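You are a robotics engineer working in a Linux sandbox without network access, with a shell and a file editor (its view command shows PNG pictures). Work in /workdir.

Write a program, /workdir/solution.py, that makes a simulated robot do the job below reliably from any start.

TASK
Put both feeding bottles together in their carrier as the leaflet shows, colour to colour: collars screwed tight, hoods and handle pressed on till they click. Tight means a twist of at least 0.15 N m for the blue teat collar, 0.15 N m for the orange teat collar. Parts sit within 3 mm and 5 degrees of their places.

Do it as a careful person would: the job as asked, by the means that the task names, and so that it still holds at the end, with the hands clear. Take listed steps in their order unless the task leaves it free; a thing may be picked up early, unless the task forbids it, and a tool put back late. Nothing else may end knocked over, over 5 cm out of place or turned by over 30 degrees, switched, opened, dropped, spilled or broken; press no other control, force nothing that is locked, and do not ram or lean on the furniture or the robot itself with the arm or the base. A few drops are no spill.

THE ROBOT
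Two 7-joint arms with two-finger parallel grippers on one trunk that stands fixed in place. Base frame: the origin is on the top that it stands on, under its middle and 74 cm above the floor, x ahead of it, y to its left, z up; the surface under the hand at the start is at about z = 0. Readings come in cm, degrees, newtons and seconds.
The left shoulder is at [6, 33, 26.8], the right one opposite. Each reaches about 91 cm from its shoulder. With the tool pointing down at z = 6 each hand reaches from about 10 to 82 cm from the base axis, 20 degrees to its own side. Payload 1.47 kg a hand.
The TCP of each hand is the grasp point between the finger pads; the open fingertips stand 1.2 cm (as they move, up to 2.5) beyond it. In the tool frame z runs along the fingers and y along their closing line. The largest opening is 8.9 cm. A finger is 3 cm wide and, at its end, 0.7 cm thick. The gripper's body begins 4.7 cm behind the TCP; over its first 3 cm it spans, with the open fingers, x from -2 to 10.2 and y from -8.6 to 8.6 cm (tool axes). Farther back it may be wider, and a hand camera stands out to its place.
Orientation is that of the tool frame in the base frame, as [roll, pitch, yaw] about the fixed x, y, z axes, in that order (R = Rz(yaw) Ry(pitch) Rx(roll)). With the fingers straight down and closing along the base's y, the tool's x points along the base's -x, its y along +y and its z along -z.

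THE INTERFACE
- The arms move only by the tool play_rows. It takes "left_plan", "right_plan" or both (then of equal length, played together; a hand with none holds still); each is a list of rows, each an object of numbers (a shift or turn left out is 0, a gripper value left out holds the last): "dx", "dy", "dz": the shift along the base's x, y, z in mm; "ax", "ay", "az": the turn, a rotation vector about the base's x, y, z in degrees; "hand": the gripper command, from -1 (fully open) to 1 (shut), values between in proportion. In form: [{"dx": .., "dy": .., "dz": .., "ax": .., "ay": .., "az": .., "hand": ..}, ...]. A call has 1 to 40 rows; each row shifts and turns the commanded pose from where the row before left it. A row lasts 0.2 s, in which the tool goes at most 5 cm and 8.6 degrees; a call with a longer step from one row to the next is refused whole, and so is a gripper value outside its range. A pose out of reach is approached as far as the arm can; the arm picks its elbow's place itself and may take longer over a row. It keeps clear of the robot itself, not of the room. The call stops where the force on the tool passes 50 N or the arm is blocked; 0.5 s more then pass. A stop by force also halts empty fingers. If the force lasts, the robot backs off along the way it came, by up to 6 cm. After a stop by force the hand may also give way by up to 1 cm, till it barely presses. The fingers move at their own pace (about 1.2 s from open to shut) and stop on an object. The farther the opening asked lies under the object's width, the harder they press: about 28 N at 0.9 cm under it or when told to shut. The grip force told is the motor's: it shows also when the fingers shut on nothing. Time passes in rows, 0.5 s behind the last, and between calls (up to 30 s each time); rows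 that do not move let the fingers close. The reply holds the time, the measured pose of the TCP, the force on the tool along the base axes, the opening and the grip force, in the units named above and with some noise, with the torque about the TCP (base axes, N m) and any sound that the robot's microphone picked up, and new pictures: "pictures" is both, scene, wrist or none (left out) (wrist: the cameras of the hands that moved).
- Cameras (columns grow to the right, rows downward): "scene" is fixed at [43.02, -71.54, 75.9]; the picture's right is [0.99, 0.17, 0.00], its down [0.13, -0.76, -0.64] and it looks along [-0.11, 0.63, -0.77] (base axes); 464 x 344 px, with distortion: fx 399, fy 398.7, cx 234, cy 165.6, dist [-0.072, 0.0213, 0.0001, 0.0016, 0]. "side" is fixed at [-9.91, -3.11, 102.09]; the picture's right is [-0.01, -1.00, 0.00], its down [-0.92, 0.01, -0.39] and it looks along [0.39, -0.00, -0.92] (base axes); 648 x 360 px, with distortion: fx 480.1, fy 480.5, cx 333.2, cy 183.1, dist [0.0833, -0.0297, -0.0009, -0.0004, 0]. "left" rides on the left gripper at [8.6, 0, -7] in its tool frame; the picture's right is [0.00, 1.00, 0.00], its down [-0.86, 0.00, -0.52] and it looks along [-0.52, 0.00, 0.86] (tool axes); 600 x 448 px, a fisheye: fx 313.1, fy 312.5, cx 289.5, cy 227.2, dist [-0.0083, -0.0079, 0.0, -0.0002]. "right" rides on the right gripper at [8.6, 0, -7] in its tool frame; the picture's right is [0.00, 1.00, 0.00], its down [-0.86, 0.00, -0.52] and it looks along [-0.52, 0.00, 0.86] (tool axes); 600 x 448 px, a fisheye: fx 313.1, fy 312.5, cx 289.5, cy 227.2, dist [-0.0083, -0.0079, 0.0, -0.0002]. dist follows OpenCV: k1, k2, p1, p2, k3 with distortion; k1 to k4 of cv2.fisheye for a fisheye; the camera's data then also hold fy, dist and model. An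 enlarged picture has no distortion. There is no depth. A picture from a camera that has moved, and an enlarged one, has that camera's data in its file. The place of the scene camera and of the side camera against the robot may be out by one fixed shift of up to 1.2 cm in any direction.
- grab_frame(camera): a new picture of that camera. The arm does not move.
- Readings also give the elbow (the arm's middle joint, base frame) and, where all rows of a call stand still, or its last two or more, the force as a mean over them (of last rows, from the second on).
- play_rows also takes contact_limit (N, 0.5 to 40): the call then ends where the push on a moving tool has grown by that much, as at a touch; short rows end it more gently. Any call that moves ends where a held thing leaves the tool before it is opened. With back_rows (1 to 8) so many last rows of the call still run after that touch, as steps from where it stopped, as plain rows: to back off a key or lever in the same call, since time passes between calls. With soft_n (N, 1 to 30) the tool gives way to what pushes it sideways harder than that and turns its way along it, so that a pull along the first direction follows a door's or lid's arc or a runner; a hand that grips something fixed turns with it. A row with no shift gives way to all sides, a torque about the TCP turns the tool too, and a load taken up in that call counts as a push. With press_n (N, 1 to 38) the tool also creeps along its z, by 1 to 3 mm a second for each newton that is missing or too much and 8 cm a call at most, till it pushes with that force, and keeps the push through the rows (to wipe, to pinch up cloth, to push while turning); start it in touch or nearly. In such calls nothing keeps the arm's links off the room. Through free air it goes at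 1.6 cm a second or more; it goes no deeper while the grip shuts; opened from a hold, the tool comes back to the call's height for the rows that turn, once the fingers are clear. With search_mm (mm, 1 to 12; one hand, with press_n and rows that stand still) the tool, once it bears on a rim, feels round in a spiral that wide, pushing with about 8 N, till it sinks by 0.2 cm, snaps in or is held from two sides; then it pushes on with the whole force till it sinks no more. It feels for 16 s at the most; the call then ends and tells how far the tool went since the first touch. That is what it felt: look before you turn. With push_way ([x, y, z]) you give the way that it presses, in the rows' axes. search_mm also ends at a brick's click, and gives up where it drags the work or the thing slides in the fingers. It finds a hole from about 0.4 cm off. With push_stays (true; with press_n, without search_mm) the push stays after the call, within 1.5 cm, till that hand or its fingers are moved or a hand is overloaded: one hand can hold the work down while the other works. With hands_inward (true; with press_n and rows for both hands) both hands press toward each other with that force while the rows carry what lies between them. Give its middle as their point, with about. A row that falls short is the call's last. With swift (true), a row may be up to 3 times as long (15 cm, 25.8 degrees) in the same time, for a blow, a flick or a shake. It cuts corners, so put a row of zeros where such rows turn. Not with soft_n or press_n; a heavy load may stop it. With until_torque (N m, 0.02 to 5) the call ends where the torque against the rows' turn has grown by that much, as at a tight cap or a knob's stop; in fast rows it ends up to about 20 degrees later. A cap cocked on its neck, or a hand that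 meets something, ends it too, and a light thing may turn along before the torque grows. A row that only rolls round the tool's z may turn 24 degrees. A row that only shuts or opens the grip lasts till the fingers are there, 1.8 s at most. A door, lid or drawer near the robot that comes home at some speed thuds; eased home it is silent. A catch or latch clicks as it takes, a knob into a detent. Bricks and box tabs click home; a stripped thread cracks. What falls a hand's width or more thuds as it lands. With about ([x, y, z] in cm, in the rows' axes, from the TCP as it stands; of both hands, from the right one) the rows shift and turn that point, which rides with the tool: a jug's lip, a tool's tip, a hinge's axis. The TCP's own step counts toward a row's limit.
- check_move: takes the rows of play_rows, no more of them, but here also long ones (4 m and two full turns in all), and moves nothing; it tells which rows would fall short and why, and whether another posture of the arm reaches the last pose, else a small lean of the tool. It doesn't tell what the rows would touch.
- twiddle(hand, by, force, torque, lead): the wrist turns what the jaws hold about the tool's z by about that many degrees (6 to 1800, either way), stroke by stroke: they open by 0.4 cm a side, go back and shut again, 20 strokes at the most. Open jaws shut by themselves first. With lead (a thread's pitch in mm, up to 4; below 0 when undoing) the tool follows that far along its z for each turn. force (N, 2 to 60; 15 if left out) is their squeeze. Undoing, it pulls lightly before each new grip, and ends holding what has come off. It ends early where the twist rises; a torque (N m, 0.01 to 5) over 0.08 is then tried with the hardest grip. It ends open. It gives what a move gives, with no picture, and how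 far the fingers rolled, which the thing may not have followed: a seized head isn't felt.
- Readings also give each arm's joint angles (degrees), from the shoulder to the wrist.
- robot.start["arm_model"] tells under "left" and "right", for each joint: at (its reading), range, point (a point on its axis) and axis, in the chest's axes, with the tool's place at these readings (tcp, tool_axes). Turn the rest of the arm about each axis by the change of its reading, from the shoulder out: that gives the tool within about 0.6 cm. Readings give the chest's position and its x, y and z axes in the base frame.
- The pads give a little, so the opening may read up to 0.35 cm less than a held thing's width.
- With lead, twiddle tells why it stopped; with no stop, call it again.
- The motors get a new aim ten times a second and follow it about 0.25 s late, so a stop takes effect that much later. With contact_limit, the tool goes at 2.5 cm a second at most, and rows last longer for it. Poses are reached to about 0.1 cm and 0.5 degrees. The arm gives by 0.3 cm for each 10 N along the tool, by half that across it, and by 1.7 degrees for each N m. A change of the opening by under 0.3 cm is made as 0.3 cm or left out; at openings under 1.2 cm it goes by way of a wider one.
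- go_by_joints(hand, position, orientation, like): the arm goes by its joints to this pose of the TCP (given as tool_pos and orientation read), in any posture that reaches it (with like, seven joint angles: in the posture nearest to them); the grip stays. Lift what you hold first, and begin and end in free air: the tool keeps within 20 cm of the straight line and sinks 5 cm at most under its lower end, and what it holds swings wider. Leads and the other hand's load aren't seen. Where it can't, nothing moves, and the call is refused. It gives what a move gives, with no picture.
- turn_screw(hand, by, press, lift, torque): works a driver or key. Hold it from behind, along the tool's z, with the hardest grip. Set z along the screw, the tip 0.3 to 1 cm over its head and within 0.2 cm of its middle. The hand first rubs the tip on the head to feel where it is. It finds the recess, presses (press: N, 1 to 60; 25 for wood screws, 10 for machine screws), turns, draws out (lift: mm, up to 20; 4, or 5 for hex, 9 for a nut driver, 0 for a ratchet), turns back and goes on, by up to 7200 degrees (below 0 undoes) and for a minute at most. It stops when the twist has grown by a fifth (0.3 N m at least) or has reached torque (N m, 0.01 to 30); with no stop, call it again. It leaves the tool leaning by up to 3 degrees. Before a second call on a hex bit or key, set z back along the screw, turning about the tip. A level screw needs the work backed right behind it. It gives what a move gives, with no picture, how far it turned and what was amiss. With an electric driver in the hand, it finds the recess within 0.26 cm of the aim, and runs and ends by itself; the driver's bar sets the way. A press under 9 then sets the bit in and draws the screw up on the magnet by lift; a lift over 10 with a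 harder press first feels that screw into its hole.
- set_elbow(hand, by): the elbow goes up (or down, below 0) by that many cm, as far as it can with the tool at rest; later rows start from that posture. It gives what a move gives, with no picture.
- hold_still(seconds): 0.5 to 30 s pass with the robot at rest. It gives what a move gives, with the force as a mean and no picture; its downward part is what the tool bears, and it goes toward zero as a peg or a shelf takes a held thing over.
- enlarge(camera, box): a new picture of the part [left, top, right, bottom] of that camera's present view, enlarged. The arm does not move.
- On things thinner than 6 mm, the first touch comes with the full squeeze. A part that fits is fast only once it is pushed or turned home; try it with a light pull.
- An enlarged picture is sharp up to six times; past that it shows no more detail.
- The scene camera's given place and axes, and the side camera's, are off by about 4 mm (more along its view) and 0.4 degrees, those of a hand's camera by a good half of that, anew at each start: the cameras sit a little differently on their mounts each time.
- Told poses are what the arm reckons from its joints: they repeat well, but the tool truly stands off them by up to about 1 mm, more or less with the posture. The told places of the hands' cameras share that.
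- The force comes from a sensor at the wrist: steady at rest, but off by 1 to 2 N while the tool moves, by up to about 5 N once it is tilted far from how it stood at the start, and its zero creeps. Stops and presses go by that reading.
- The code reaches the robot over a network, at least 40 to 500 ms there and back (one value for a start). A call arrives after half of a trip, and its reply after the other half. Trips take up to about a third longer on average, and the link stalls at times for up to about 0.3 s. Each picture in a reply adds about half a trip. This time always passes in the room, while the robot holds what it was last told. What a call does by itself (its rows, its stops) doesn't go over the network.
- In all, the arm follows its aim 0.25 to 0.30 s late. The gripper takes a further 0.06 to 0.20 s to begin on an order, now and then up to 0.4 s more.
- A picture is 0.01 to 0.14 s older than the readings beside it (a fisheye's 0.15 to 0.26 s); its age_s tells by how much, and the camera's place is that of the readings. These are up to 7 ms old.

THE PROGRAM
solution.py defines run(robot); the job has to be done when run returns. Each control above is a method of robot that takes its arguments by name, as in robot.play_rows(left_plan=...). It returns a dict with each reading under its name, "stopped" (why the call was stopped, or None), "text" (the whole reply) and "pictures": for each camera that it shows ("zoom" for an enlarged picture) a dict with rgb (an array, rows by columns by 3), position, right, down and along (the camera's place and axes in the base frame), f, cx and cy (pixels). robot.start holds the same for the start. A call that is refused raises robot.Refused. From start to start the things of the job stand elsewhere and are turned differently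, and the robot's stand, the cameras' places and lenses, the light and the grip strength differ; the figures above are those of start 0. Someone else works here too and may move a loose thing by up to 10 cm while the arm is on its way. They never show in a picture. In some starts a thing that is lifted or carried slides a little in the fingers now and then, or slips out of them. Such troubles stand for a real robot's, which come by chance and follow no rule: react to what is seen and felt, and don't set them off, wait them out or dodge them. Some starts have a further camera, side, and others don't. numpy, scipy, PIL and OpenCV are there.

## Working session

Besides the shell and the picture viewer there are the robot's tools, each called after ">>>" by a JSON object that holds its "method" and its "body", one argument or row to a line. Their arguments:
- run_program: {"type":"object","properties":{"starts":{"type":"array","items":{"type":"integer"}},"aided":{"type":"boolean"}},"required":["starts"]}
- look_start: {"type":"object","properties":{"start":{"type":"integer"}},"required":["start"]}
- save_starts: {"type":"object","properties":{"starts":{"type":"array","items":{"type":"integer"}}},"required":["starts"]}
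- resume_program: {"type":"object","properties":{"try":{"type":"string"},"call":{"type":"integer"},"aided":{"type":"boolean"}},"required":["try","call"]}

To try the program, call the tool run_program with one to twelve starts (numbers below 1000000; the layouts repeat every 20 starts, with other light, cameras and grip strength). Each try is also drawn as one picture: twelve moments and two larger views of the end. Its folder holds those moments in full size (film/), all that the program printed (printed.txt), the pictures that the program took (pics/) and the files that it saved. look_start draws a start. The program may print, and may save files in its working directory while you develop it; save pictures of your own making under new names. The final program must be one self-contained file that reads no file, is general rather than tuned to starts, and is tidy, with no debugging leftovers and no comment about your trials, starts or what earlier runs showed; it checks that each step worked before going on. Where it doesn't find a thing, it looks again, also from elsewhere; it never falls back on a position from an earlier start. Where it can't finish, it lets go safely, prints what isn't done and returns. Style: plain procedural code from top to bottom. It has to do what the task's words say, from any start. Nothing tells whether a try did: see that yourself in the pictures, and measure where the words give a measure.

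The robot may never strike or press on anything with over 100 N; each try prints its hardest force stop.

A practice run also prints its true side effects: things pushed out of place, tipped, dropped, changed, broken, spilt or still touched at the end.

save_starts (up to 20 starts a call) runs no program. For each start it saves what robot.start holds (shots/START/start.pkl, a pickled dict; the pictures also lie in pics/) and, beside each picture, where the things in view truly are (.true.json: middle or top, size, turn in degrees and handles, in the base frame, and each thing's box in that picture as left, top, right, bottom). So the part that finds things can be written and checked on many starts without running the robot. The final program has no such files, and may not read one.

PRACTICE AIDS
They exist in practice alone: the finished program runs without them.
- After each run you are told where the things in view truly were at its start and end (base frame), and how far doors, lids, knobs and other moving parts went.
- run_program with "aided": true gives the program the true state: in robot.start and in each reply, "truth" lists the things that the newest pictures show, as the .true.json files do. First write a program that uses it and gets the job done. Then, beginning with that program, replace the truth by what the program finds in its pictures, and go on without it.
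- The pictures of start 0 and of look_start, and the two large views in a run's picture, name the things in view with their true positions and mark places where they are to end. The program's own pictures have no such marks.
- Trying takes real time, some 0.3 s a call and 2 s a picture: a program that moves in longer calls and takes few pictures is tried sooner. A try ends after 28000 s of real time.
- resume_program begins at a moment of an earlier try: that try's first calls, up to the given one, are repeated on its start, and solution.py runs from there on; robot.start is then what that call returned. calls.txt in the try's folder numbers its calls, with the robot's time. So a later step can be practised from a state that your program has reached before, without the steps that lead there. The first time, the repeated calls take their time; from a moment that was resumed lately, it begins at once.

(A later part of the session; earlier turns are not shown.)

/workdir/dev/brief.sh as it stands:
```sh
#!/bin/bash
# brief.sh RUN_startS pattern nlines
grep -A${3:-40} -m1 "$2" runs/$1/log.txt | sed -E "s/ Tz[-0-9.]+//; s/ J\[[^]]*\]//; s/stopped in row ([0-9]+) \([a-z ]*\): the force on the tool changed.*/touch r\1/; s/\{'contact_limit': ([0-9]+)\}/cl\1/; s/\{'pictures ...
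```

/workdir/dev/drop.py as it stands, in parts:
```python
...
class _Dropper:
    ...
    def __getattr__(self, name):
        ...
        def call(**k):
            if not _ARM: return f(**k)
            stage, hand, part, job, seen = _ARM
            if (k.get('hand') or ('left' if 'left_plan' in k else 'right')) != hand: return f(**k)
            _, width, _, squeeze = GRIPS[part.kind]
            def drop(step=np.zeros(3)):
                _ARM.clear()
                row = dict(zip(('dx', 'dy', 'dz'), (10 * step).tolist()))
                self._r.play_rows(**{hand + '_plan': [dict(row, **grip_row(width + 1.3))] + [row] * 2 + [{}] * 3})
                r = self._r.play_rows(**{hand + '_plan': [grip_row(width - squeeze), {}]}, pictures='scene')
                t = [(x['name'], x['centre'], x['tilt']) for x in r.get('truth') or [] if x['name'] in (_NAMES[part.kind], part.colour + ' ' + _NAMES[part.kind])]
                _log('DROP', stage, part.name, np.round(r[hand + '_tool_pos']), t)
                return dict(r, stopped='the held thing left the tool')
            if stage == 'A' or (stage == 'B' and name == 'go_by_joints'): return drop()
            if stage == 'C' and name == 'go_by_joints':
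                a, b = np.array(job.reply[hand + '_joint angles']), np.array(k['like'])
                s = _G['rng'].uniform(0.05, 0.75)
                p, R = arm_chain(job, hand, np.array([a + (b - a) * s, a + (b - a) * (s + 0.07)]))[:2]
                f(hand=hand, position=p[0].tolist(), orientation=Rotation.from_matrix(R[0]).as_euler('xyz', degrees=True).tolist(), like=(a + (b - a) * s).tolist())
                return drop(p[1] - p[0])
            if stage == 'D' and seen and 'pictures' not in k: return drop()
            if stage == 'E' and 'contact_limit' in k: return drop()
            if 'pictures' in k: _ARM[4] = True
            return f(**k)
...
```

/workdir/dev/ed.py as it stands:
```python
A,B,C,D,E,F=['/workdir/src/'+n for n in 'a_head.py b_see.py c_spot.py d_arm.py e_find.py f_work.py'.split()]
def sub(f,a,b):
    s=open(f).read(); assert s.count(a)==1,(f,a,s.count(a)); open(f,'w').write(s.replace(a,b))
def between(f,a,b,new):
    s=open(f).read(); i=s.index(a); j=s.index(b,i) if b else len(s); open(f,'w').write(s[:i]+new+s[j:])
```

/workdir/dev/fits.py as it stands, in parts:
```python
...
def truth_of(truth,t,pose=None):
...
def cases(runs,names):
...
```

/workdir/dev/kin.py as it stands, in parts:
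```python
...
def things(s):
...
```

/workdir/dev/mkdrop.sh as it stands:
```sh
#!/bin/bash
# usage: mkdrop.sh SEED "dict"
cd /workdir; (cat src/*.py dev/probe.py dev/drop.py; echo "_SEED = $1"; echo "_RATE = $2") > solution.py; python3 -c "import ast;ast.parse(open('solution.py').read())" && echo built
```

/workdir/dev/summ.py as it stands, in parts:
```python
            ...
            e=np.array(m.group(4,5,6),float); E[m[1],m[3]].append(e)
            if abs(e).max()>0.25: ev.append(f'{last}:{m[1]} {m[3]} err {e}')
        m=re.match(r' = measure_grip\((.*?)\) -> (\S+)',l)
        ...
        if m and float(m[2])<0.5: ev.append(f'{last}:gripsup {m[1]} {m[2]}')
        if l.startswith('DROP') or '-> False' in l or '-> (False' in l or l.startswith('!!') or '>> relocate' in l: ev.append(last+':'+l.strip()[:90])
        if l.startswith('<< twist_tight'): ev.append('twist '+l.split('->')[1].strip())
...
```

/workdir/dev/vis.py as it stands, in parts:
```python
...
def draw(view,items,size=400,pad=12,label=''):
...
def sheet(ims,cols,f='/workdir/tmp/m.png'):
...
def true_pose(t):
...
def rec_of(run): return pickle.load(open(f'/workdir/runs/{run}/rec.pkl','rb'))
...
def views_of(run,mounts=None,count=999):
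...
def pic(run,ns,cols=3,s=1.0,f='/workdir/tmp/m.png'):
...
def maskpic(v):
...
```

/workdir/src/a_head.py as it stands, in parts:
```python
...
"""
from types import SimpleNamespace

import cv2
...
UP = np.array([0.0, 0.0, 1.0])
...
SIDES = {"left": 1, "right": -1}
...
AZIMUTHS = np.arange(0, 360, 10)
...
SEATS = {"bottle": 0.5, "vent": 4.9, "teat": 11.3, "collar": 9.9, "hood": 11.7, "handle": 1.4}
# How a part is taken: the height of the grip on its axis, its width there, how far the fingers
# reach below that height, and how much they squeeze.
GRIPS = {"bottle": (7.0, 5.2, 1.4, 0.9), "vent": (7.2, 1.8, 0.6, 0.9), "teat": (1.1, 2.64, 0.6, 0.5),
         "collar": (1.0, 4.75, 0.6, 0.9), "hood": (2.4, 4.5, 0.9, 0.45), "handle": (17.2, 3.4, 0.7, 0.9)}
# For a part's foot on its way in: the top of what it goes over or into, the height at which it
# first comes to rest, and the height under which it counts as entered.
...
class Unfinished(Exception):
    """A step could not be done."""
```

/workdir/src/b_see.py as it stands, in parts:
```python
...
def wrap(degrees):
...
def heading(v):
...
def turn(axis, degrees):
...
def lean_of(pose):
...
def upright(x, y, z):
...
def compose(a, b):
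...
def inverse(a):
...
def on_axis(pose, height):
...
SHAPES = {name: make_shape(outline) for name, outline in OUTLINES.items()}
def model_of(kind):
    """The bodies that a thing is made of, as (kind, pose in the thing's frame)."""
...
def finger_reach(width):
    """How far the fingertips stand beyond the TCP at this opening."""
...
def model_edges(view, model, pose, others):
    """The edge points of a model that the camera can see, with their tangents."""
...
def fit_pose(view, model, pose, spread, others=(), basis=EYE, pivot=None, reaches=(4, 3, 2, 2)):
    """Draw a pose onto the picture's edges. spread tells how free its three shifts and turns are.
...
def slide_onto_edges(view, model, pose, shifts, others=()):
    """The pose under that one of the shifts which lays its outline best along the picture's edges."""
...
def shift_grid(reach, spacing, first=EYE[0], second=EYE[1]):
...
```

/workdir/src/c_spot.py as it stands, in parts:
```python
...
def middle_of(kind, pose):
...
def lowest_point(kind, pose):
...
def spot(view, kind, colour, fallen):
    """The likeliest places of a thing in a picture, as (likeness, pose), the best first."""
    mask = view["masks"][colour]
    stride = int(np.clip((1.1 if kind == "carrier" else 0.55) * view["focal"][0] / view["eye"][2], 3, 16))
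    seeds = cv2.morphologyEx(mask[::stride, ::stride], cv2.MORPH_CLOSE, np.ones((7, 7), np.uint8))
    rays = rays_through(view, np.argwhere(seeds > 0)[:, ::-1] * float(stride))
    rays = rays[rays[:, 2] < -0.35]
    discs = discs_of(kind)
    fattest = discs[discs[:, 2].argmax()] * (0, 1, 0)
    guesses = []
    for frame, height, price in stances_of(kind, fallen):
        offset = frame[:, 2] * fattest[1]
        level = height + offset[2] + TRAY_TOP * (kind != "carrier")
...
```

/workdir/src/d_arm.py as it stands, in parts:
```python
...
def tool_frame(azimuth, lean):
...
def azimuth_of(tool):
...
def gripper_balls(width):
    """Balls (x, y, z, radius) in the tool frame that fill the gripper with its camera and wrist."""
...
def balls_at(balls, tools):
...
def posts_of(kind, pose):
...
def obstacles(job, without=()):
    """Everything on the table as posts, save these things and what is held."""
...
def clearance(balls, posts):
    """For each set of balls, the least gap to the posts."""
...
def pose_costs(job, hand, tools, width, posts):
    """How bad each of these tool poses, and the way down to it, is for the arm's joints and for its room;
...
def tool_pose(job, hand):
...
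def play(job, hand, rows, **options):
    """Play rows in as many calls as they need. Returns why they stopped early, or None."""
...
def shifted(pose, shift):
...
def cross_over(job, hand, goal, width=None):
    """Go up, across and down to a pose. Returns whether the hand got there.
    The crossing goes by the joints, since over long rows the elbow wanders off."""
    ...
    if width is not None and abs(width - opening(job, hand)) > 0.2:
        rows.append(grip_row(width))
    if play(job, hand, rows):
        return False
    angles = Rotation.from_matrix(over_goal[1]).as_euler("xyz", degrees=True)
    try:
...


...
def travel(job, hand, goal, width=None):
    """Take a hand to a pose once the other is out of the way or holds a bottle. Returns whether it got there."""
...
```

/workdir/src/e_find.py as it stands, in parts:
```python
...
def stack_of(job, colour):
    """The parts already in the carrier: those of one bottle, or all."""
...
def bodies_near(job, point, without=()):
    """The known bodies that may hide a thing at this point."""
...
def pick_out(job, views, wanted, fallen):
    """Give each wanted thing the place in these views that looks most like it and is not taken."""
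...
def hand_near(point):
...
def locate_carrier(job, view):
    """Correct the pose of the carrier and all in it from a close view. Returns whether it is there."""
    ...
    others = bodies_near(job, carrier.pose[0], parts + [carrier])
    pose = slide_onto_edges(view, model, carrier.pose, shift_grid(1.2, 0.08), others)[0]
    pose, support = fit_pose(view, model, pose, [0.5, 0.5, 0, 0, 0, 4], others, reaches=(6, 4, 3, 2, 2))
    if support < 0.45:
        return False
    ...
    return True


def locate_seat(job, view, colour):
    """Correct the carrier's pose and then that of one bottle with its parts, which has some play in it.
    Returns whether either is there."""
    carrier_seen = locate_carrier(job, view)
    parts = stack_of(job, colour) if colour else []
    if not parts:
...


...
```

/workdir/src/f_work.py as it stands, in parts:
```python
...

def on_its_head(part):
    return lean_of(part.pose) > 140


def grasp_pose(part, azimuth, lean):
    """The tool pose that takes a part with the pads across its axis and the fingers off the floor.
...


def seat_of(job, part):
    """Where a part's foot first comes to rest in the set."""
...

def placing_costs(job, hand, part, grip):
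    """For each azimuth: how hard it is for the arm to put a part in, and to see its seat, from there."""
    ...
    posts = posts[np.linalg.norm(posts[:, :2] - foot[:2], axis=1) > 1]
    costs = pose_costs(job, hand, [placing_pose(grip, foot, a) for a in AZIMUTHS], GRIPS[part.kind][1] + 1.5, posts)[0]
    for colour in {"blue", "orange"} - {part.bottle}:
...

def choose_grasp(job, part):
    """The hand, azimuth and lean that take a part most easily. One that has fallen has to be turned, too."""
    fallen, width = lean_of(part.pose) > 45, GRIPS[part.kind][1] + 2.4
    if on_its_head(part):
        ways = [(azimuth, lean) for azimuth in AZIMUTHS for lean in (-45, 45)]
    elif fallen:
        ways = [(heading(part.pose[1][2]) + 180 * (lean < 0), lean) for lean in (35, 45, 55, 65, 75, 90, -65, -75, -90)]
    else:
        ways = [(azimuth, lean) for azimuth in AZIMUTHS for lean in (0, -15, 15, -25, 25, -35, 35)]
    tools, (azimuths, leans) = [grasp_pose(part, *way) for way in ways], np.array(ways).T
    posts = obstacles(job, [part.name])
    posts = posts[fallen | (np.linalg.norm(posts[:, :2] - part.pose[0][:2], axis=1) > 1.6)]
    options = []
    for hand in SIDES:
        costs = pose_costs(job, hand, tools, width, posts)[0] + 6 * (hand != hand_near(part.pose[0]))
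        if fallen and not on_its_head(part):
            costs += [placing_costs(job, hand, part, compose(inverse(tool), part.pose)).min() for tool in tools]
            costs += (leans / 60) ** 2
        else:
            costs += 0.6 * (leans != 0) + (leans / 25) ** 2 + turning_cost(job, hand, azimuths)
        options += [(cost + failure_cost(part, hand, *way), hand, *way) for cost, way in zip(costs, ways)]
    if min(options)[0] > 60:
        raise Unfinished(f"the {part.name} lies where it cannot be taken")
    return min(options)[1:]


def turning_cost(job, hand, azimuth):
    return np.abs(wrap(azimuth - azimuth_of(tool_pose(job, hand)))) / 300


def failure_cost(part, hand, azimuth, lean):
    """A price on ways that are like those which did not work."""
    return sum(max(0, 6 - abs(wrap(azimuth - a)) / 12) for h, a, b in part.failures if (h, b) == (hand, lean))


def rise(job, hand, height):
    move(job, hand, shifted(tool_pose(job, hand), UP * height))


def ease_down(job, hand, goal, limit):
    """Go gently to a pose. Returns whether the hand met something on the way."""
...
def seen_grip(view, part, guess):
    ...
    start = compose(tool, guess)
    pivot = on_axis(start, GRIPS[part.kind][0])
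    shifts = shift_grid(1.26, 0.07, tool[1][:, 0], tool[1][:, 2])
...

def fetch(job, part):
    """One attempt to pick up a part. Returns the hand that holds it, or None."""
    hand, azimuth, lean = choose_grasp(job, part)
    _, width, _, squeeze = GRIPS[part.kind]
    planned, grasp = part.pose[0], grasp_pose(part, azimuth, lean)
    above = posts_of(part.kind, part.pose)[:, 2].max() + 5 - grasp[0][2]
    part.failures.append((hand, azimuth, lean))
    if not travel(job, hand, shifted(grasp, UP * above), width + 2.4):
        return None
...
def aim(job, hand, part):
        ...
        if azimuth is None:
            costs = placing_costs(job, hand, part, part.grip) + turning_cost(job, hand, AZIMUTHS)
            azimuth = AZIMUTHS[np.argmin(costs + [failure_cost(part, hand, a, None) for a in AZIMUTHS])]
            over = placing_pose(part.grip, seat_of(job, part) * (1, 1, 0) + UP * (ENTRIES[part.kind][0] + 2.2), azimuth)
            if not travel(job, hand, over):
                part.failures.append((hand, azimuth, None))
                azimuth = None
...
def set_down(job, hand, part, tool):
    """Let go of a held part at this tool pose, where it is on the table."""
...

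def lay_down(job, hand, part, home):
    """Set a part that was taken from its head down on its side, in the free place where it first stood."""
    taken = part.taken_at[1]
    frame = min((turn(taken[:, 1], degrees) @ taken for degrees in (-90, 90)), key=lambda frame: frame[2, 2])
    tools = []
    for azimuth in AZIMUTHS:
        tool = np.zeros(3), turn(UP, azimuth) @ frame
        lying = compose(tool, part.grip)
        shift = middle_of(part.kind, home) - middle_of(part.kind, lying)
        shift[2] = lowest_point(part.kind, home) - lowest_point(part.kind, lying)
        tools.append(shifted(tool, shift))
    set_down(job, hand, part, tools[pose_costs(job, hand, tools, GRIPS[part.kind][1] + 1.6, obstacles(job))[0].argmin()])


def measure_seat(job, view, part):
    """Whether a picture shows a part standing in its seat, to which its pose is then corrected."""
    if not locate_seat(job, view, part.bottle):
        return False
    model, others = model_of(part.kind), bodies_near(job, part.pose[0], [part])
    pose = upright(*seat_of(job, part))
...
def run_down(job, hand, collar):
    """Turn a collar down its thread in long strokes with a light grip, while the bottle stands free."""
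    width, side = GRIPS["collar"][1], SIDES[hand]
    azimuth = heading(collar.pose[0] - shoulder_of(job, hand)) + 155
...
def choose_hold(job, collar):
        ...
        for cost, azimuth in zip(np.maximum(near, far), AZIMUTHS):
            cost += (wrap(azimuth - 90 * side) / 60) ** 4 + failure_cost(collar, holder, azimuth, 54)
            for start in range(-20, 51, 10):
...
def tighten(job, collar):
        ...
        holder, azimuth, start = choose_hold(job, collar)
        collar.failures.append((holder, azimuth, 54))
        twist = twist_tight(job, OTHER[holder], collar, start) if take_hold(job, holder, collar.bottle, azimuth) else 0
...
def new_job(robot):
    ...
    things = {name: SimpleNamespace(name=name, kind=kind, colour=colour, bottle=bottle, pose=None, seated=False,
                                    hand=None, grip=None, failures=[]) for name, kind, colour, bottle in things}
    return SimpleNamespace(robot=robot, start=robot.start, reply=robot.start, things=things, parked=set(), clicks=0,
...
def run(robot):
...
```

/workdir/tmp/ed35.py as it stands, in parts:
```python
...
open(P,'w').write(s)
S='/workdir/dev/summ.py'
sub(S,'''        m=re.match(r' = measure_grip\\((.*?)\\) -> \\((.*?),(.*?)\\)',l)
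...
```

```bash
cd /workdir && dev/brief.sh 024_start48 'DROP C handle' 42 165 | grep -v "seen_grip\|settle_askew"; grep choose_grasp runs/024_start48/log.txt | tail -11 | cut -d'>' -f2 | tr '\n' ' '
```

```text
DROP C handle [40. -3. 38.] [('carrier handle',[49.8,4.7,1.3],87)]
<< put_in(right handle) -> False 
  #409 r n2  p[39.64,-2.94,38.38] o[0.2,0.2] F[-0.5,0.0,-0.2] w4.96/0  
  #410 r n2  p[39.64,-2.94,39.36] o[0.2,0.2] F[-0.5,0.2,-0.4] w4.96/0  
>> relocate(handle [39.64 -2.94 38.39])
  #411 r J  p[41.85,-1.0,31.03] o[-10.1,41.7] F[-0.5,-0.2,-0.2] w4.96/0  
  #412 r n1 PIC p[41.87,-1.0,31.04] o[-10.1,41.7] F[-0.4,-0.3,-0.2] w4.96/0  
  #413 r J  p[37.38,-1.12,31.0] o[-9.9,141.8] F[-0.3,-0.1,-0.5] w4.96/0  
  #414 r n1 PIC p[37.37,-1.11,31.01] o[-9.9,141.8] F[-0.3,-0.2,-0.5] w4.96/0  
  #415 r J  p[34.54,-1.44,31.02] o[-10.1,60.0] F[-0.4,-0.1,-0.6] w4.96/0  
  #416 r n1 PIC p[34.55,-1.43,31.02] o[-10.1,60.1] F[-0.4,-0.2,-0.4] w4.96/0  
  #417 r J  p[32.99,-46.06,32.03] o[-0.2,0.1] F[-0.4,0.3,-0.4] w4.96/0  
  #418 l J  p[34.5,1.44,30.95] o[-9.7,-60.1] F[0.1,0.8,-0.8] w0.00/18  
  #419 l n1 PIC p[34.47,1.39,31.03] o[-9.8,-60.0] F[0.1,1.0,-0.5] w0.00/18  
  #420 l J  p[33.01,46.03,31.98] o[0.0,0.2] F[0.1,0.3,-0.4] w0.00/18  
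  #421 r J  p[22.08,-11.76,30.99] o[-9.9,130.3] F[-0.5,-0.2,-0.7] w4.96/0  
  #422 r n1 PIC p[22.12,-11.78,31.02] o[-10.0,130.1] F[-0.6,-0.1,-0.4] w4.96/0  
  #423 r J  p[33.0,-46.07,31.99] o[0.2,-0.2] F[-0.5,0.3,0.0] w4.96/0  
  #424 l J  p[22.08,11.77,31.05] o[-9.7,-130.1] F[0.0,0.7,-0.4] w0.00/18  
  #425 l n1 PIC p[22.13,11.8,31.04] o[-9.8,-130.0] F[0.0,0.5,-0.4] w0.00/18  
  #426 l J  p[32.97,46.06,31.97] o[-0.2,0.2] F[-0.1,-0.1,-0.7] w0.00/18  
  #427 r J  p[41.99,-32.96,31.04] o[-10.0,-89.9] F[-0.6,0.4,0.3] w4.96/0  
  #428 r n1 PIC p[41.98,-32.98,31.05] o[-9.9,-89.8] F[-0.5,0.4,0.2] w4.96/0  
  #429 r J  p[30.92,-27.99,30.98] o[-10.1,0.1] F[-0.7,0.1,0.0] w4.96/0  
  #430 r n1 PIC p[30.94,-28.02,31.0] o[-10.0,0.0] F[-0.6,0.0,0.1] w4.96/0  
  #431 r J  p[33.03,-46.05,32.0] o[0.0,0.1] F[-0.1,-0.1,-0.1] w4.96/0  
  #432 l J  p[42.03,32.94,31.03] o[-10.2,89.7] F[-0.2,-0.6,-0.4] w0.00/18  
  #433 l n1 PIC p[42.02,32.95,31.03] o[-10.2,89.7] F[-0.1,-0.7,-0.5] w0.00/18  
  #434 l J  p[30.97,28.02,31.01] o[-9.8,0.0] F[-0.3,0.3,-0.1] w0.00/18  
  #435 l n1 PIC p[30.98,28.01,31.02] o[-9.9,-0.1] F[-0.2,0.4,-0.3] w0.00/18  
>> fetch(handle)
 = choose_grasp(handle) -> (right,0.00,-75) 
  #436 l J  p[32.95,46.06,32.05] o[-0.2,0.0] F[0.4,0.1,-0.4] w0.00/18  
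  #437 r n1  p[33.04,-46.0,32.01] o[0.0,0.1] F[-0.2,0.0,-0.0] w5.84/0  
  #438 r J  p[51.67,13.7,18.59] o[11.1,77.7] F[-0.3,0.7,0.0] w5.84/0  
  #439 r n4  p[51.43,13.83,8.45] o[10.8,78.3] F[-0.3,0.6,-0.2] w5.84/0  
  #440 r n1 PIC p[51.44,13.84,8.47] o[10.8,78.3] F[-0.4,0.5,0.1] w5.84/0  
 = locate_part(handle) -> True ERR handle 0.04 0.15 0.02 tilt 86/87
  #441 r n2  p[51.79,14.07,7.39] o[11.2,77.7] F[-1.2,1.1,1.6] w5.84/0  
  #442 r n12 cl5 p[51.79,14.01,7.07] o[11.2,77.7] F[-0.5,0.7,0.5] w5.84/0 STOP touch r4
>> fetch(handle)
 = choose_grasp(handle) -> (right,180.00,75) 
  #443 r n4  p[51.78,14.06,20.03] o[10.9,77.7] F[-0.4,0.7,-0.5] w5.84/0  
 (right,0.00,-75)   (right,180.00,75)   (right,360.00,-75)   (right,360.00,-90)   (right,180.00,90)   (left,180.00,75)   (right,180.00,75)   (left,360.00,-75)   (right,360.00,-90)   (right,-180.00,90)   (right,0.00,-75)  
```

```bash
cd /workdir && cat > tmp/t39.py <<'EOF'
import sys; sys.path.insert(0,'/workdir/dev')
from vis import *
R=rec_of('024_start44')
for n in range(268,325):
    r=R[n][2]
    if isinstance(r,dict) and r.get('pictures'): print(n,[(x['centre'],x['yaw']) for x in r['truth'] if x['name']=='bottle carrier'],end='; ')
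pic('024_start44',[296,313],2,0.8)
EOF
python3 tmp/t39.py; grep -E "  #31[0-9] " runs/024_start44/log.txt | cut -c1-175
```

```text
271 [([24.5, 5.8, 1.7], 124.0)]; 275 [([24.5, 5.8, 1.7], 124.0)]; 279 [([24.5, 5.8, 1.7], 124.0)]; 282 [([24.5, 5.8, 1.7], 124.0)]; 296 [([24.5, 5.8, 1.7], 124.0)]; 303 [([24.5, 5.8, 1.7], 124.0)]; 306 [([24.5, 5.8, 1.7], 124.0)]; 313 [([24.2, 3.9, 1.7], 132.0)]; 322 [([24.2, 3.9, 1.7], 133.0)]; 324 [([24.2, 3.9, 1.7], 133.0)];   #310 t622 r n7  p[20.4, 28.81, 18.4] o[-1.4, 109.8] F[0.4, 0.4, 0.4] Tz-0.01 w4.72/24 J[55, 43, 30, 66, -11, 78, -28]  {'right hand out of reach, approached as far as the ar
  #311 t625 r go_by_joints n0  p[28.67, -0.03, 29.06] o[-89.5, -5.4] F[-2.3, 1.0, -0.2] Tz-0.21 w4.72/24 J[23, 5, -5, 133, 73, 105, -140]  
  #312 t627 r n4  p[28.6, -0.02, 19.5] o[-89.7, -15.9] F[-2.6, 1.0, -0.2] Tz-0.24 w4.72/24 J[22, 19, -4, 132, 71, 101, -153]  
  #313 t628 r n1 {'pictures': 'wrist'} p[28.61, -0.04, 19.52] o[-89.7, -13.8] F[-2.7, 1.0, -0.2] Tz-0.24 w4.72/23 J[22, 19, -4, 132, 71, 101, -153]  
  #314 t629 r n2  p[28.82, 0.15, 18.75] o[-90.0, -81.4] F[-2.1, 0.8, 0.4] Tz-0.19 w4.72/23 J[22, 21, -4, 131, 71, 101, -154]  
  #315 t632 r n17 {'contact_limit': 4} p[28.83, 0.14, 15.72] o[-89.4, 87.8] F[-2.3, 0.8, -0.1] Tz-0.21 w4.72/24 J[24, 25, -5, 130, 71, 100, -157] STOP stopped in row 10 (right
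  #316 t643 r n3 {'press_n': 6, 'search_mm': 3, 'push_way': [0, 0, -1]} p[28.77, -0.16, 13.84] o[-89.2, 49.3] F[-2.7, 0.6, 4.6] Tz-0.18 w4.76/23 J[23, 29, -5, 129, 70, 99, -15
  #317 t645 r n6  p[28.69, -0.18, 31.99] o[-89.2, 51.8] F[-2.7, 0.9, 0.2] Tz-0.25 w4.76/23 J[21, 2, -4, 132, 73, 106, -135]  
  #318 go_by_joints REFUSED it found no way there; nothing moved
  #319 t654 r n40  p[31.54, -18.96, 19.39] o[4.4, 39.2] F[2.3, 1.1, 1.5] Tz-0.18 w4.76/24 J[19, -31, 30, 152, -19, 64, 14]  
```

View /workdir/tmp/m.png

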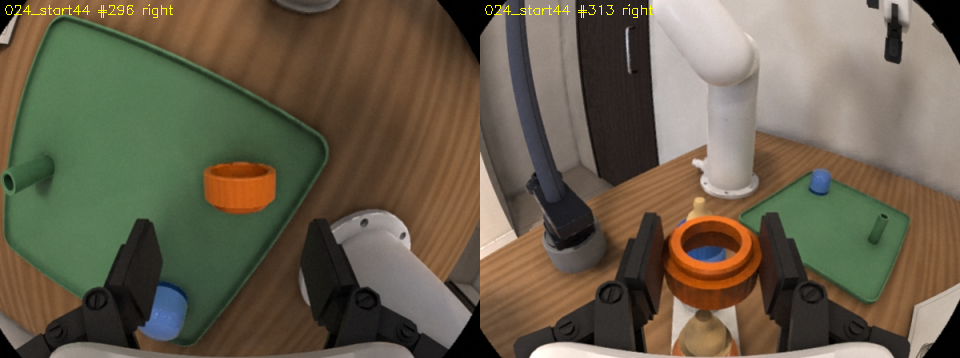

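```bash
cd /workdir && export OMP_NUM_THREADS=1; (python3 dev/dump.py 024_start44 024_start46 024_start55 024_start48 & python3 dev/dump.py 024_start42 024_start43 023_start45; wait) | grep -v Stopped | tr '\n' ' '; cat > tmp/t40.py <<'EOF'
import sys; sys.path.insert(0,'/workdir/dev')
from fits import *
from multiprocessing import Pool
def fits(job,view):
    carrier, parts = job.things["carrier"], stack_of(job, None)
    model = model_of("carrier") + [(t.kind, compose(inverse(carrier.pose), t.pose)) for t in parts]
    others = bodies_near(job, carrier.pose[0], parts + [carrier]); out=[]
    for yaw in (0,-5,5,-11,11):
        pose,sc = slide_onto_edges(view, model, (carrier.pose[0],turn(UP,yaw)@carrier.pose[1]), shift_grid(1.2 if yaw==0 else 2.4, 0.08 if yaw==0 else 0.12), others)
        pose, support = fit_pose(view, model, pose, [0.5, 0.5, 0, 0, 0, 4], others, reaches=(6, 4, 3, 2, 2))
        out.append((support,pose,len(model_edges(view,model,pose,others)[0])))
    return out
def one(run):
    out=[]
    for c,job,v in cases([run],['aim','over_stack','take_hold','fit_part','face_carrier']):
        tr=[x for x in v['truth'] if x['name']=='bottle carrier']
        if not tr or job.things['carrier'].pose is None: continue
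        true=true_pose(tr[0])[1]
        def err(p): return (np.linalg.norm(p[0]-true[0]),abs(wrap(2*(heading(p[1][:,0])-tr[0]['yaw']))/2))
        f=fits(job,v); b=max(f,key=lambda x:x[0])
        job.things['carrier'].pose=None
        out.append((run[1:3]+run[-2:],c['n'],c['f'][:4],lean_of((0,-v['tool'][1])),f[0][0],*err(f[0][1]),f[0][2],b[0],*err(b[1])))
    return out
if __name__=='__main__':
    runs=['024_start44','024_start42','024_start43','024_start48','023_start45','022_start45','022_start40','022_start47','022_start53','021_start18']
    A=sum(Pool(2).map(one,runs),[]); pickle.dump(A,open('/workdir/tmp/t40.pkl','wb'))
    print(len(A),'support pct',np.percentile([a[4] for a in A],[1,5,25,50]))
    for a in A:
        if a[4]<0.62 or a[5]>0.33 or a[6]>2.5 or a[9]>0.33: print('%s #%d %s lean%.0f | s%.2f e%.2f/%.0f n%d | best s%.2f e%.2f/%.0f'%a)
EOF
python3 tmp/t40.py
```

```text
024_start42 97 024_start43 88 023_start45 96 024_start44 105 024_start46 24 024_start55 21 024_start48 105 337 support pct [0.28 0.55 0.72 0.78]
2444 #72 aim lean65 | s0.68 e0.05/0 n382 | best s0.68 e1.01/11
2444 #313 aim lean90 | s0.19 e1.75/8 n361 | best s0.24 e0.37/3
2444 #322 aim lean89 | s0.43 e1.00/9 n28 | best s0.45 e0.75/0
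2444 #324 aim lean98 | s0.27 e0.26/9 n30 | best s0.94 e0.47/1
2444 #330 fit_ lean98 | s0.93 e0.49/9 n69 | best s0.93 e0.49/9
2444 #334 over lean0 | s0.41 e1.10/10 n1135 | best s0.82 e0.16/0
2444 #342 over lean0 | s0.45 e0.90/8 n1144 | best s0.64 e0.11/0
2444 #350 over lean0 | s0.48 e0.88/8 n1130 | best s0.63 e0.11/0
2444 #354 over lean0 | s0.52 e0.76/7 n1075 | best s0.80 e0.10/0
2444 #363 take lean54 | s0.46 e2.93/29 n840 | best s0.51 e2.12/21
2444 #368 over lean0 | s0.40 e2.82/29 n1091 | best s0.42 e2.48/25
2444 #431 aim lean35 | s0.37 e2.72/28 n1017 | best s0.41 e3.84/40
2442 #53 aim lean0 | s0.61 e0.18/0 n519 | best s0.61 e0.18/0
2442 #294 over lean0 | s0.54 e0.22/1 n1135 | best s0.72 e0.11/0
2442 #472 fit_ lean90 | s0.80 e0.65/5 n115 | best s0.80 e0.98/9
2443 #213 aim lean15 | s0.54 e0.08/1 n898 | best s0.54 e0.08/1
2443 #278 aim lean15 | s0.52 e0.09/0 n913 | best s0.52 e0.09/0
2443 #381 aim lean0 | s0.61 e0.07/0 n848 | best s0.61 e0.07/0
2448 #83 aim lean0 | s0.30 e0.36/3 n650 | best s0.37 e1.32/13
2448 #203 fit_ lean43 | s0.59 e0.12/1 n933 | best s0.59 e0.12/1
2345 #163 aim lean90 | s0.00 e0.16/0 n0 | best s0.00 e0.16/0
2345 #169 aim lean92 | s0.63 e0.44/1 n214 | best s0.63 e0.44/1
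2345 #171 aim lean95 | s0.59 e0.47/1 n227 | best s0.69 e0.96/10
2345 #177 fit_ lean95 | s1.00 e0.49/1 n17 | best s1.00 e0.49/1
2345 #190 aim lean25 | s0.61 e0.21/0 n1181 | best s0.61 e0.21/0
2345 #294 aim lean65 | s0.61 e0.07/0 n362 | best s0.62 e1.14/11
2245 #163 aim lean75 | s0.00 e1.63/0 n5 | best s0.15 e3.46/12
2240 #189 take lean54 | s0.60 e0.33/0 n1037 | best s0.61 e0.34/0
2240 #194 over lean0 | s0.58 e0.12/1 n1079 | best s0.58 e0.12/1
2240 #255 take lean54 | s0.64 e0.37/1 n1061 | best s0.65 e0.37/1
2240 #285 aim lean25 | s0.61 e0.16/1 n642 | best s0.61 e0.16/1
2247 #54 aim lean35 | s0.36 e0.11/0 n298 | best s0.36 e0.11/0
2247 #181 face lean15 | s0.62 e0.16/1 n777 | best s0.62 e0.16/1
2247 #212 aim lean25 | s0.57 e0.10/1 n1007 | best s0.57 e0.10/1
2247 #312 take lean54 | s0.55 e0.19/1 n985 | best s0.55 e0.19/1
2253 #249 over lean0 | s0.56 e0.15/0 n1126 | best s0.56 e0.15/0
2253 #305 aim lean25 | s0.57 e0.17/0 n886 | best s0.57 e0.17/0
```

```bash
cd /workdir && export OMP_NUM_THREADS=1; grep -A3 -E "  #83 " runs/024_start48/log.txt | cut -c1-150; cat > tmp/t41.py <<'EOF'
import sys; sys.path.insert(0,'/workdir/dev')
from fits import *
ims=[]
for v in views_of('024_start48',count=2):
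    print([(round(s,2),p[0]) for s,p in spot(v,'bottle','orange',False)][:3])
    for t in v['truth']:
        if t['name']=='orange feeding bottle' and v['hand']=='right':
            p=true_pose(t)[1]; ims.append(draw(v,[('bottle',p,[])],350,30)); ims.append(draw(dict(v,p=dict(rgb=maskpic(v)[:,:,::-1])),[('bottle',p,[])],350,30))
for run,n in (('024_start48',83),('022_start47',54)):
  for c,job,v in cases([run],['aim']):
    if c['n']!=n: continue
    car=job.things['carrier']; parts=stack_of(job,None)
    model = model_of("carrier") + [(t.kind, compose(inverse(car.pose), t.pose)) for t in parts]
    for t in job.things.values():
        if t.grip is not None: t.pose=compose(v['tool'],t.grip)
    print(truth_of(v['truth'],car)[0])
    ims.append(draw(v,[(model,car.pose,bodies_near(job,car.pose[0],parts+[car]))],350,12))
sheet(ims,4)
EOF
python3 tmp/t41.py
```

```text
  #83 t153 r n1 {'pictures': 'wrist'} p[28.32, 3.7, 13.42] o[0.1, -80.1] F[-0.1, 0.1, -0.6] Tz0.00 w5.12/21 J[56, 0, 2, 133, 0, 46, 138]  
 = seen_grip(orange bottle <[0.03 0.   7.79] l179.9 h-150>) -> (<[ 0.16 -0.05  7.84] l179.2 h-150>,0.86) 
 = measure_grip(orange bottle) -> 0.00 ERR bottle -0.06 0.08 0.03 tilt 0/0
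 = locate_carrier() -> True ERR carrier 0.17 0.07 0.00 tilt 0/0
[(np.float64(0.46), array([ 36.63, -26.32,   0.4 ])), (np.float64(0.38), array([25.55, 33.7 ,  0.4 ])), (np.float64(0.37), array([ 26.63, -13.71,   0.4 ]))]
[(np.float64(0.42), array([ 24.52, -18.37,   0.4 ])), (np.float64(0.34), array([ 27.2, -20.3,   0.4]))]
[ 0.01 -0.13  0.  ]
[ 0.02 -0.06 -0.  ]
```

View /workdir/tmp/m.png

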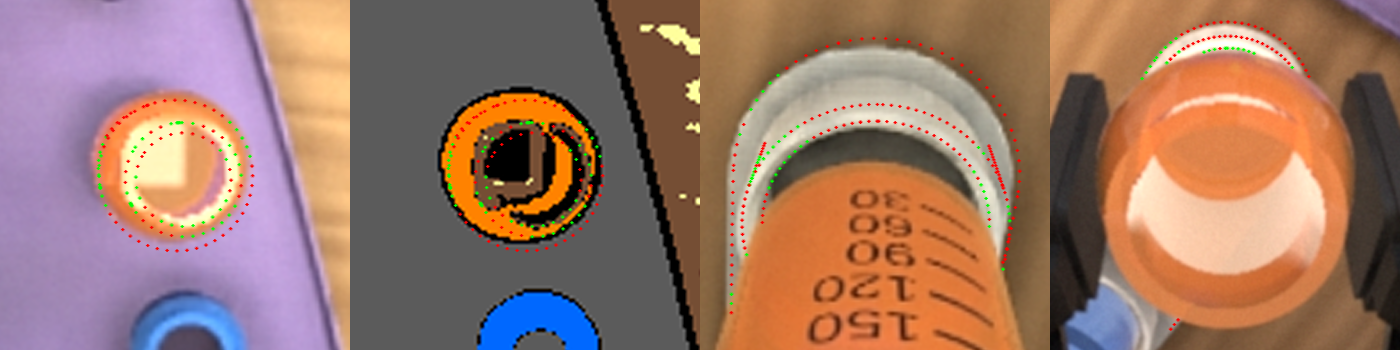

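```bash
cd /workdir && cat > tmp/ed38.py <<'EOF'
import sys,re; sys.path.insert(0,'/workdir/dev')
from ed import *
sub(C,'np.ones((7, 7), np.uint8))','np.ones((11, 11), np.uint8))')
sub(A,'from types import SimpleNamespace\n','from collections import namedtuple\nfrom types import SimpleNamespace\n')
between(A,'# How a part is taken:','# For a part\'s foot on its way in','''# Where a part is held: the height on its axis, its width there, how far the fingers reach below
# that height, and how much they squeeze. A bottle that lies against something has spare holds.
Hold = namedtuple("Hold", "height width depth squeeze")
HOLDS = {"bottle": Hold(7.0, 5.2, 1.4, 0.9), "vent": Hold(7.2, 1.8, 0.6, 0.9), "teat": Hold(1.1, 2.64, 0.6, 0.5),
         "collar": Hold(1.0, 4.75, 0.6, 0.9), "hood": Hold(2.4, 4.5, 0.9, 0.45), "handle": Hold(17.2, 3.4, 0.7, 0.9)}
SPARE_HOLDS = {"bottle": [Hold(4.9, 5.2, 1.4, 0.9), Hold(10.0, 3.66, 0.7, 0.9)]}
''')
between(F,'def grasp_pose(','def seat_of(','''def grasp_pose(kind, pose, azimuth, lean, hold):
    """The tool pose that takes a part with the pads across its axis and the fingers off the floor.
    The azimuth and the lean count in the part's own frame, or in the base frame if it is on its head."""
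    frame, reach = tool_frame(azimuth, lean), finger_reach(hold.width)
    corners = np.array([(-1.55, 0, reach), (1.55, 0, reach)])
    position = -frame @ (1.55 * np.clip(lean / 45, -1, 1), 0, reach - max(abs(lean) - 45, 0) / 50)
    position[2] = hold.height - hold.depth - np.min(corners @ frame[2])
    tool = compose(upright(*on_axis(pose, SHAPES[kind]["height"])) if on_its_head(pose) else pose, (position, frame))
    lowest = tool[0][2] + np.min(corners @ tool[1][2])
    return shifted(tool, UP * max(0, lowest_point(kind, pose) + 0.3 - lowest))


''')
sub(F,'''def on_its_head(part):
    return lean_of(part.pose) > 140''','''def on_its_head(pose):
    return lean_of(pose) > 140''')
sub(F,'def placing_costs(job, hand, part, grip):','def placing_costs(job, hand, part, grip, hold):')
sub(F,'for a in AZIMUTHS], GRIPS[part.kind][1] + 1.5, posts)[0]','for a in AZIMUTHS], hold.width + 1.5, posts)[0]')
between(F,'def choose_grasp(','def rise(','''def choose_grasp(job, part):
    """The hand and the way (azimuth, lean, hold) that take a part most easily.
    One that lies has to be set upright, too."""
    usual, fallen = HOLDS[part.kind], lean_of(part.pose) > 45
    lying = fallen and not on_its_head(part.pose)
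    if lying:
        leans = (35, 45, 55, 65, 75, 90, -65, -75, -90)
        ways = [(heading(part.pose[1][2]) + 180 * (lean < 0), lean) for lean in leans]
    else:
        ways = [(azimuth, lean) for azimuth in AZIMUTHS for lean in ((-45, 45) if fallen else (0, -15, 15, -25, 25, -35, 35))]
    posts = obstacles(job, [part.name])
    posts = posts[fallen | (np.linalg.norm(posts[:, :2] - part.pose[0][:2], axis=1) > 1.6)]
    options = []
    for hold in [usual] + SPARE_HOLDS.get(part.kind, []) * lying:
        tools = [grasp_pose(part.kind, part.pose, *way, hold) for way in ways]
        for hand, side in SIDES.items():
            costs = pose_costs(job, hand, tools, hold.width + 2.4, posts)[0]
            across = -side * part.pose[0][1]
            for cost, tool, (azimuth, lean) in zip(costs, tools, ways):
                if lying:
                    grip = compose(inverse(tool), part.pose)
                    cost += placing_costs(job, hand, part, grip, hold).min() + (lean / 50) ** 2 + 2 * (hold != usual)
                else:
                    cost += 0.6 * (lean != 0) + (lean / 25) ** 2 + turning_cost(job, hand, azimuth)
                cost += 6 * (across > 0) + 2 * max(across - 12, 0) + failure_cost(part, hand, azimuth, (lean, hold))
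                options.append((cost, hand, (azimuth, lean, hold)))
    if min(options)[0] > 60:
        raise Unfinished(f"the {part.name} lies where it cannot be taken")
    return min(options)[1:]


def turning_cost(job, hand, azimuth):
    return np.abs(wrap(azimuth - azimuth_of(tool_pose(job, hand)))) / 300


def failure_cost(part, hand, azimuth, action):
    """A price on ways that are like those which did not work."""
    return sum(max(0, 8 - abs(wrap(azimuth - a)) / 9) for h, a, act in part.failures if (h, act) == (hand, action))


''')
sub(F,'pivot = on_axis(start, GRIPS[part.kind][0])','pivot = on_axis(start, part.hold.height)')
between(F,'def fetch(','    if not travel(job, hand, shifted(grasp','''def fetch(job, part):
    """One attempt to pick up a part. Returns the hand that holds it, or None."""
    hand, way = choose_grasp(job, part)
    azimuth, lean, part.hold = way
    planned, grasp, width = part.pose[0], grasp_pose(part.kind, part.pose, *way), part.hold.width
    above = posts_of(part.kind, part.pose)[:, 2].max() + 5 - grasp[0][2]
    part.failures.append((hand, azimuth, (lean, part.hold)))
''')
s=open(F).read()
s=s.replace('grasp_pose(part, azimuth, lean)','grasp_pose(part.kind, part.pose, *way)').replace('width - squeeze)','width - part.hold.squeeze)')
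s=s.replace('placing_costs(job, hand, part, part.grip)','placing_costs(job, hand, part, part.grip, part.hold)')
s=s.replace('failure_cost(part, hand, a, None)','failure_cost(part, hand, a, "place")').replace('(hand, azimuth, None)','(hand, azimuth, "place")')
s=s.replace('failure_cost(collar, holder, azimuth, 54)','failure_cost(collar, holder, azimuth, "steady")').replace('(holder, azimuth, 54)','(holder, azimuth, "steady")')
s=s.replace('GRIPS[part.kind][1]','part.hold.width').replace('GRIPS["collar"][1]','HOLDS["collar"].width').replace('if on_its_head(part):','if on_its_head(part.pose):')
s=s.replace('hand=None, grip=None,','hand=None, hold=None, grip=None,')
open(F,'w').write(s)
between(F,'def lay_down(','def measure_seat(','''def lay_down(job, hand, part, home):
    """Set a part that was taken from its head on its side, in the free place where it first stood,
    and turned so that it can be taken up again."""
    kind, taken = part.kind, part.taken_at[1]
    frame = min((turn(taken[:, 1], degrees) @ taken for degrees in (-90, 90)), key=lambda frame: frame[2, 2])
    laying, taking = [], []
    for azimuth in AZIMUTHS:
        tool = np.zeros(3), turn(UP, azimuth) @ frame
        pose = compose(tool, part.grip)
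        shift = middle_of(kind, home) - middle_of(kind, pose)
        shift[2] = lowest_point(kind, home) - lowest_point(kind, pose)
        laying.append(shifted(tool, shift))
        taking.append(grasp_pose(kind, shifted(pose, shift), heading(pose[1][2]), 60, part.hold))
    costs = sum(pose_costs(job, taker, tools, part.hold.width + 2.4, obstacles(job))[0]
                for taker, tools in ((hand, laying), (hand_near(home[0]), taking)))
    set_down(job, hand, part, laying[costs.argmin()])


''')
sub(D,'''    if play(job, hand, rows):
        return False
''','''    if play(job, hand, rows) or tool_pose(job, hand)[0][2] < over_start[0][2] - 2:
        return False
''')
between(E,'    pose = slide_onto_edges(view, model, carrier.pose, shift_grid(1.2, 0.08), others)[0]','    if support < 0.45:','''    pose, support = carrier.pose, 0.0
    for yaw in (0, -6, 6, -12, 12, -19, 19, -27, 27):
        guess = carrier.pose[0], turn(UP, yaw) @ carrier.pose[1]
        guess = slide_onto_edges(view, model, guess, shift_grid(1.2 + abs(yaw) / 10, 0.12 if yaw else 0.08), others)[0]
        fit = fit_pose(view, model, guess, [0.5, 0.5, 0, 0, 0, 4], others, reaches=(6, 4, 3, 2, 2))
        if fit[1] > support + 0.08:
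            pose, support = fit
        if support > 0.62:
            break
''')
sub(E,'''    Returns whether either is there."""
    carrier_seen = locate_carrier(job, view)
''','''    Returns whether either is there. A level hand sees too little of the carrier to judge it."""
    carrier_seen = view["tool"][1][2, 2] > -0.35 or locate_carrier(job, view)
''')
for f in ('/workdir/dev/drop.py',):
    sub(f,'_, width, _, squeeze = GRIPS[part.kind]','_, width, _, squeeze = part.hold')
EOF
python3 tmp/ed38.py; grep -n GRIPS src/*.py; cat > tmp/t42.py <<'EOF'
import sys; sys.path.insert(0,'/workdir/dev')
from fits import *
for run in sys.argv[1:]:
    c,job,v=list(cases([run],['relocate']))[-1]
    t=job.things[c['arg'][0]]; t.pose=None; pick_out(job,[v],[t],True); t.failures=[]; out=[]
    t0=time.time()
    for i in range(4):
        h,(a,l,hold)=choose_grasp(job,t); t.failures.append((h,a,(l,hold)))
        tool=grasp_pose(t.kind,t.pose,a,l,hold)
        out.append('%s l%d h%.0f clr%.1f'%(h[0],l,hold.height,clearance(balls_at(gripper_balls(hold.width+2.4),[tool]),obstacles(job,[t.name]))[0]))
    print(run,t.name,out,'%.1fs'%((time.time()-t0)/4))
for c,job,v in cases(['024_start44'],['over_stack','take_hold','aim']):
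    if c['n'] in (334,342,363,368,431):
        for t in job.things.values():
            if t.grip is not None: t.pose=compose(v['tool'],t.grip)
        ok=locate_carrier(job,v); print(c['n'],ok,truth_of(v['truth'],job.things['carrier'])[0])
EOF
OMP_NUM_THREADS=1 python3 tmp/t42.py 023_start44 023_start46 023_start48 024_start46 024_start55 023_start42 023_start55
```

```text
023_start44 orange bottle ['r l-65 h10 clr1.3', 'r l65 h10 clr1.3', 'r l75 h10 clr1.2', 'r l-75 h10 clr1.2'] 2.2s
023_start46 orange bottle ['r l45 h10 clr0.1', 'r l-90 h10 clr0.2', 'r l35 h10 clr-0.2', 'r l45 h10 clr0.1'] 2.2s
023_start48 blue bottle ['l l55 h10 clr1.7', 'l l65 h10 clr1.7', 'l l-65 h10 clr1.7', 'l l-75 h10 clr1.6'] 2.1s
024_start46 blue bottle ['l l55 h10 clr2.6', 'l l65 h10 clr2.5', 'l l45 h10 clr1.3', 'l l-75 h10 clr2.4'] 2.1s
024_start55 blue bottle ['l l55 h10 clr2.6', 'l l65 h10 clr2.6', 'l l-65 h10 clr2.6', 'l l55 h10 clr2.6'] 2.1s
023_start42 blue hood ['l l45 h2 clr1.2', 'l l45 h2 clr1.2', 'l l-45 h2 clr1.2', 'l l-45 h2 clr1.2'] 0.1s
023_start55 orange collar ['r l-45 h1 clr0.9', 'l l-45 h1 clr0.9', 'r l-45 h1 clr0.6', 'r l-45 h1 clr0.6'] 0.1s
334 True [-0.18 -0.1  -0.  ]
342 True [-0.21 -0.17 -0.  ]
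363 True [-0.23 -0.07 -0.  ]
368 True [-0.04 -0.04 -0.  ]
431 True [ 0.04  0.03 -0.  ]
```

```bash
cd /workdir && cat > tmp/ed39.py <<'EOF'
import sys,re; sys.path.insert(0,'/workdir/dev')
from ed import *
sub(A,'A bottle that lies against something has spare holds.','A bottle that lies can be held by its neck, too.')
sub(A,'SPARE_HOLDS = {"bottle": [Hold(4.9, 5.2, 1.4, 0.9), Hold(10.0, 3.66, 0.7, 0.9)]}','NECK_HOLD = Hold(10.0, 3.66, 0.7, 0.9)')
sub(F,'for hold in [usual] + SPARE_HOLDS.get(part.kind, []) * lying:','for hold in [usual, NECK_HOLD] if lying and part.kind == "bottle" else [usual]:')
S='/workdir/dev/summ.py'
sub(S,"        if l.startswith('DROP') or '-> False' in l or '-> (False' in l or l.startswith('!!') or '>> relocate' in l: ev.append(last+':'+l.strip()[:90])",
"""        if l.startswith('DROP plan') or l.startswith('<< put_in'): continue
        if l.startswith('DROP'): ev.append(last+':'+re.sub(r' \\[.*?\\] .*?(\\d*)\\)?\\]$',r' t\\1',l))
        if '>> relocate' in l: ev.append(last+':reloc')
        if '-> False' in l or l.startswith('!! fit_part') or l.startswith('!! t') or l.startswith('!! p'): ev.append(last+':'+l.strip()[:80])
        m=re.match(r' = choose_grasp.*-> \\((\\w).*,(-?\\d+),\\((\\S+?),',l)
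        if m and abs(int(m[2]))>35: ev.append(f'G{m[1]}{m[2]}/{m[3][:4]}')""")
sub(S,"if abs(e).max()>0.25:","if abs(e).max()>0.35:")
EOF
python3 tmp/ed39.py; dev/mkdrop.sh 2 "dict(bottle=0.7, vent=0.2, teat=0.3, collar=0.5, hood=0.5, handle=0.5)"; rm -rf old/src025; cp -r src old/src025
```

```text
built
```

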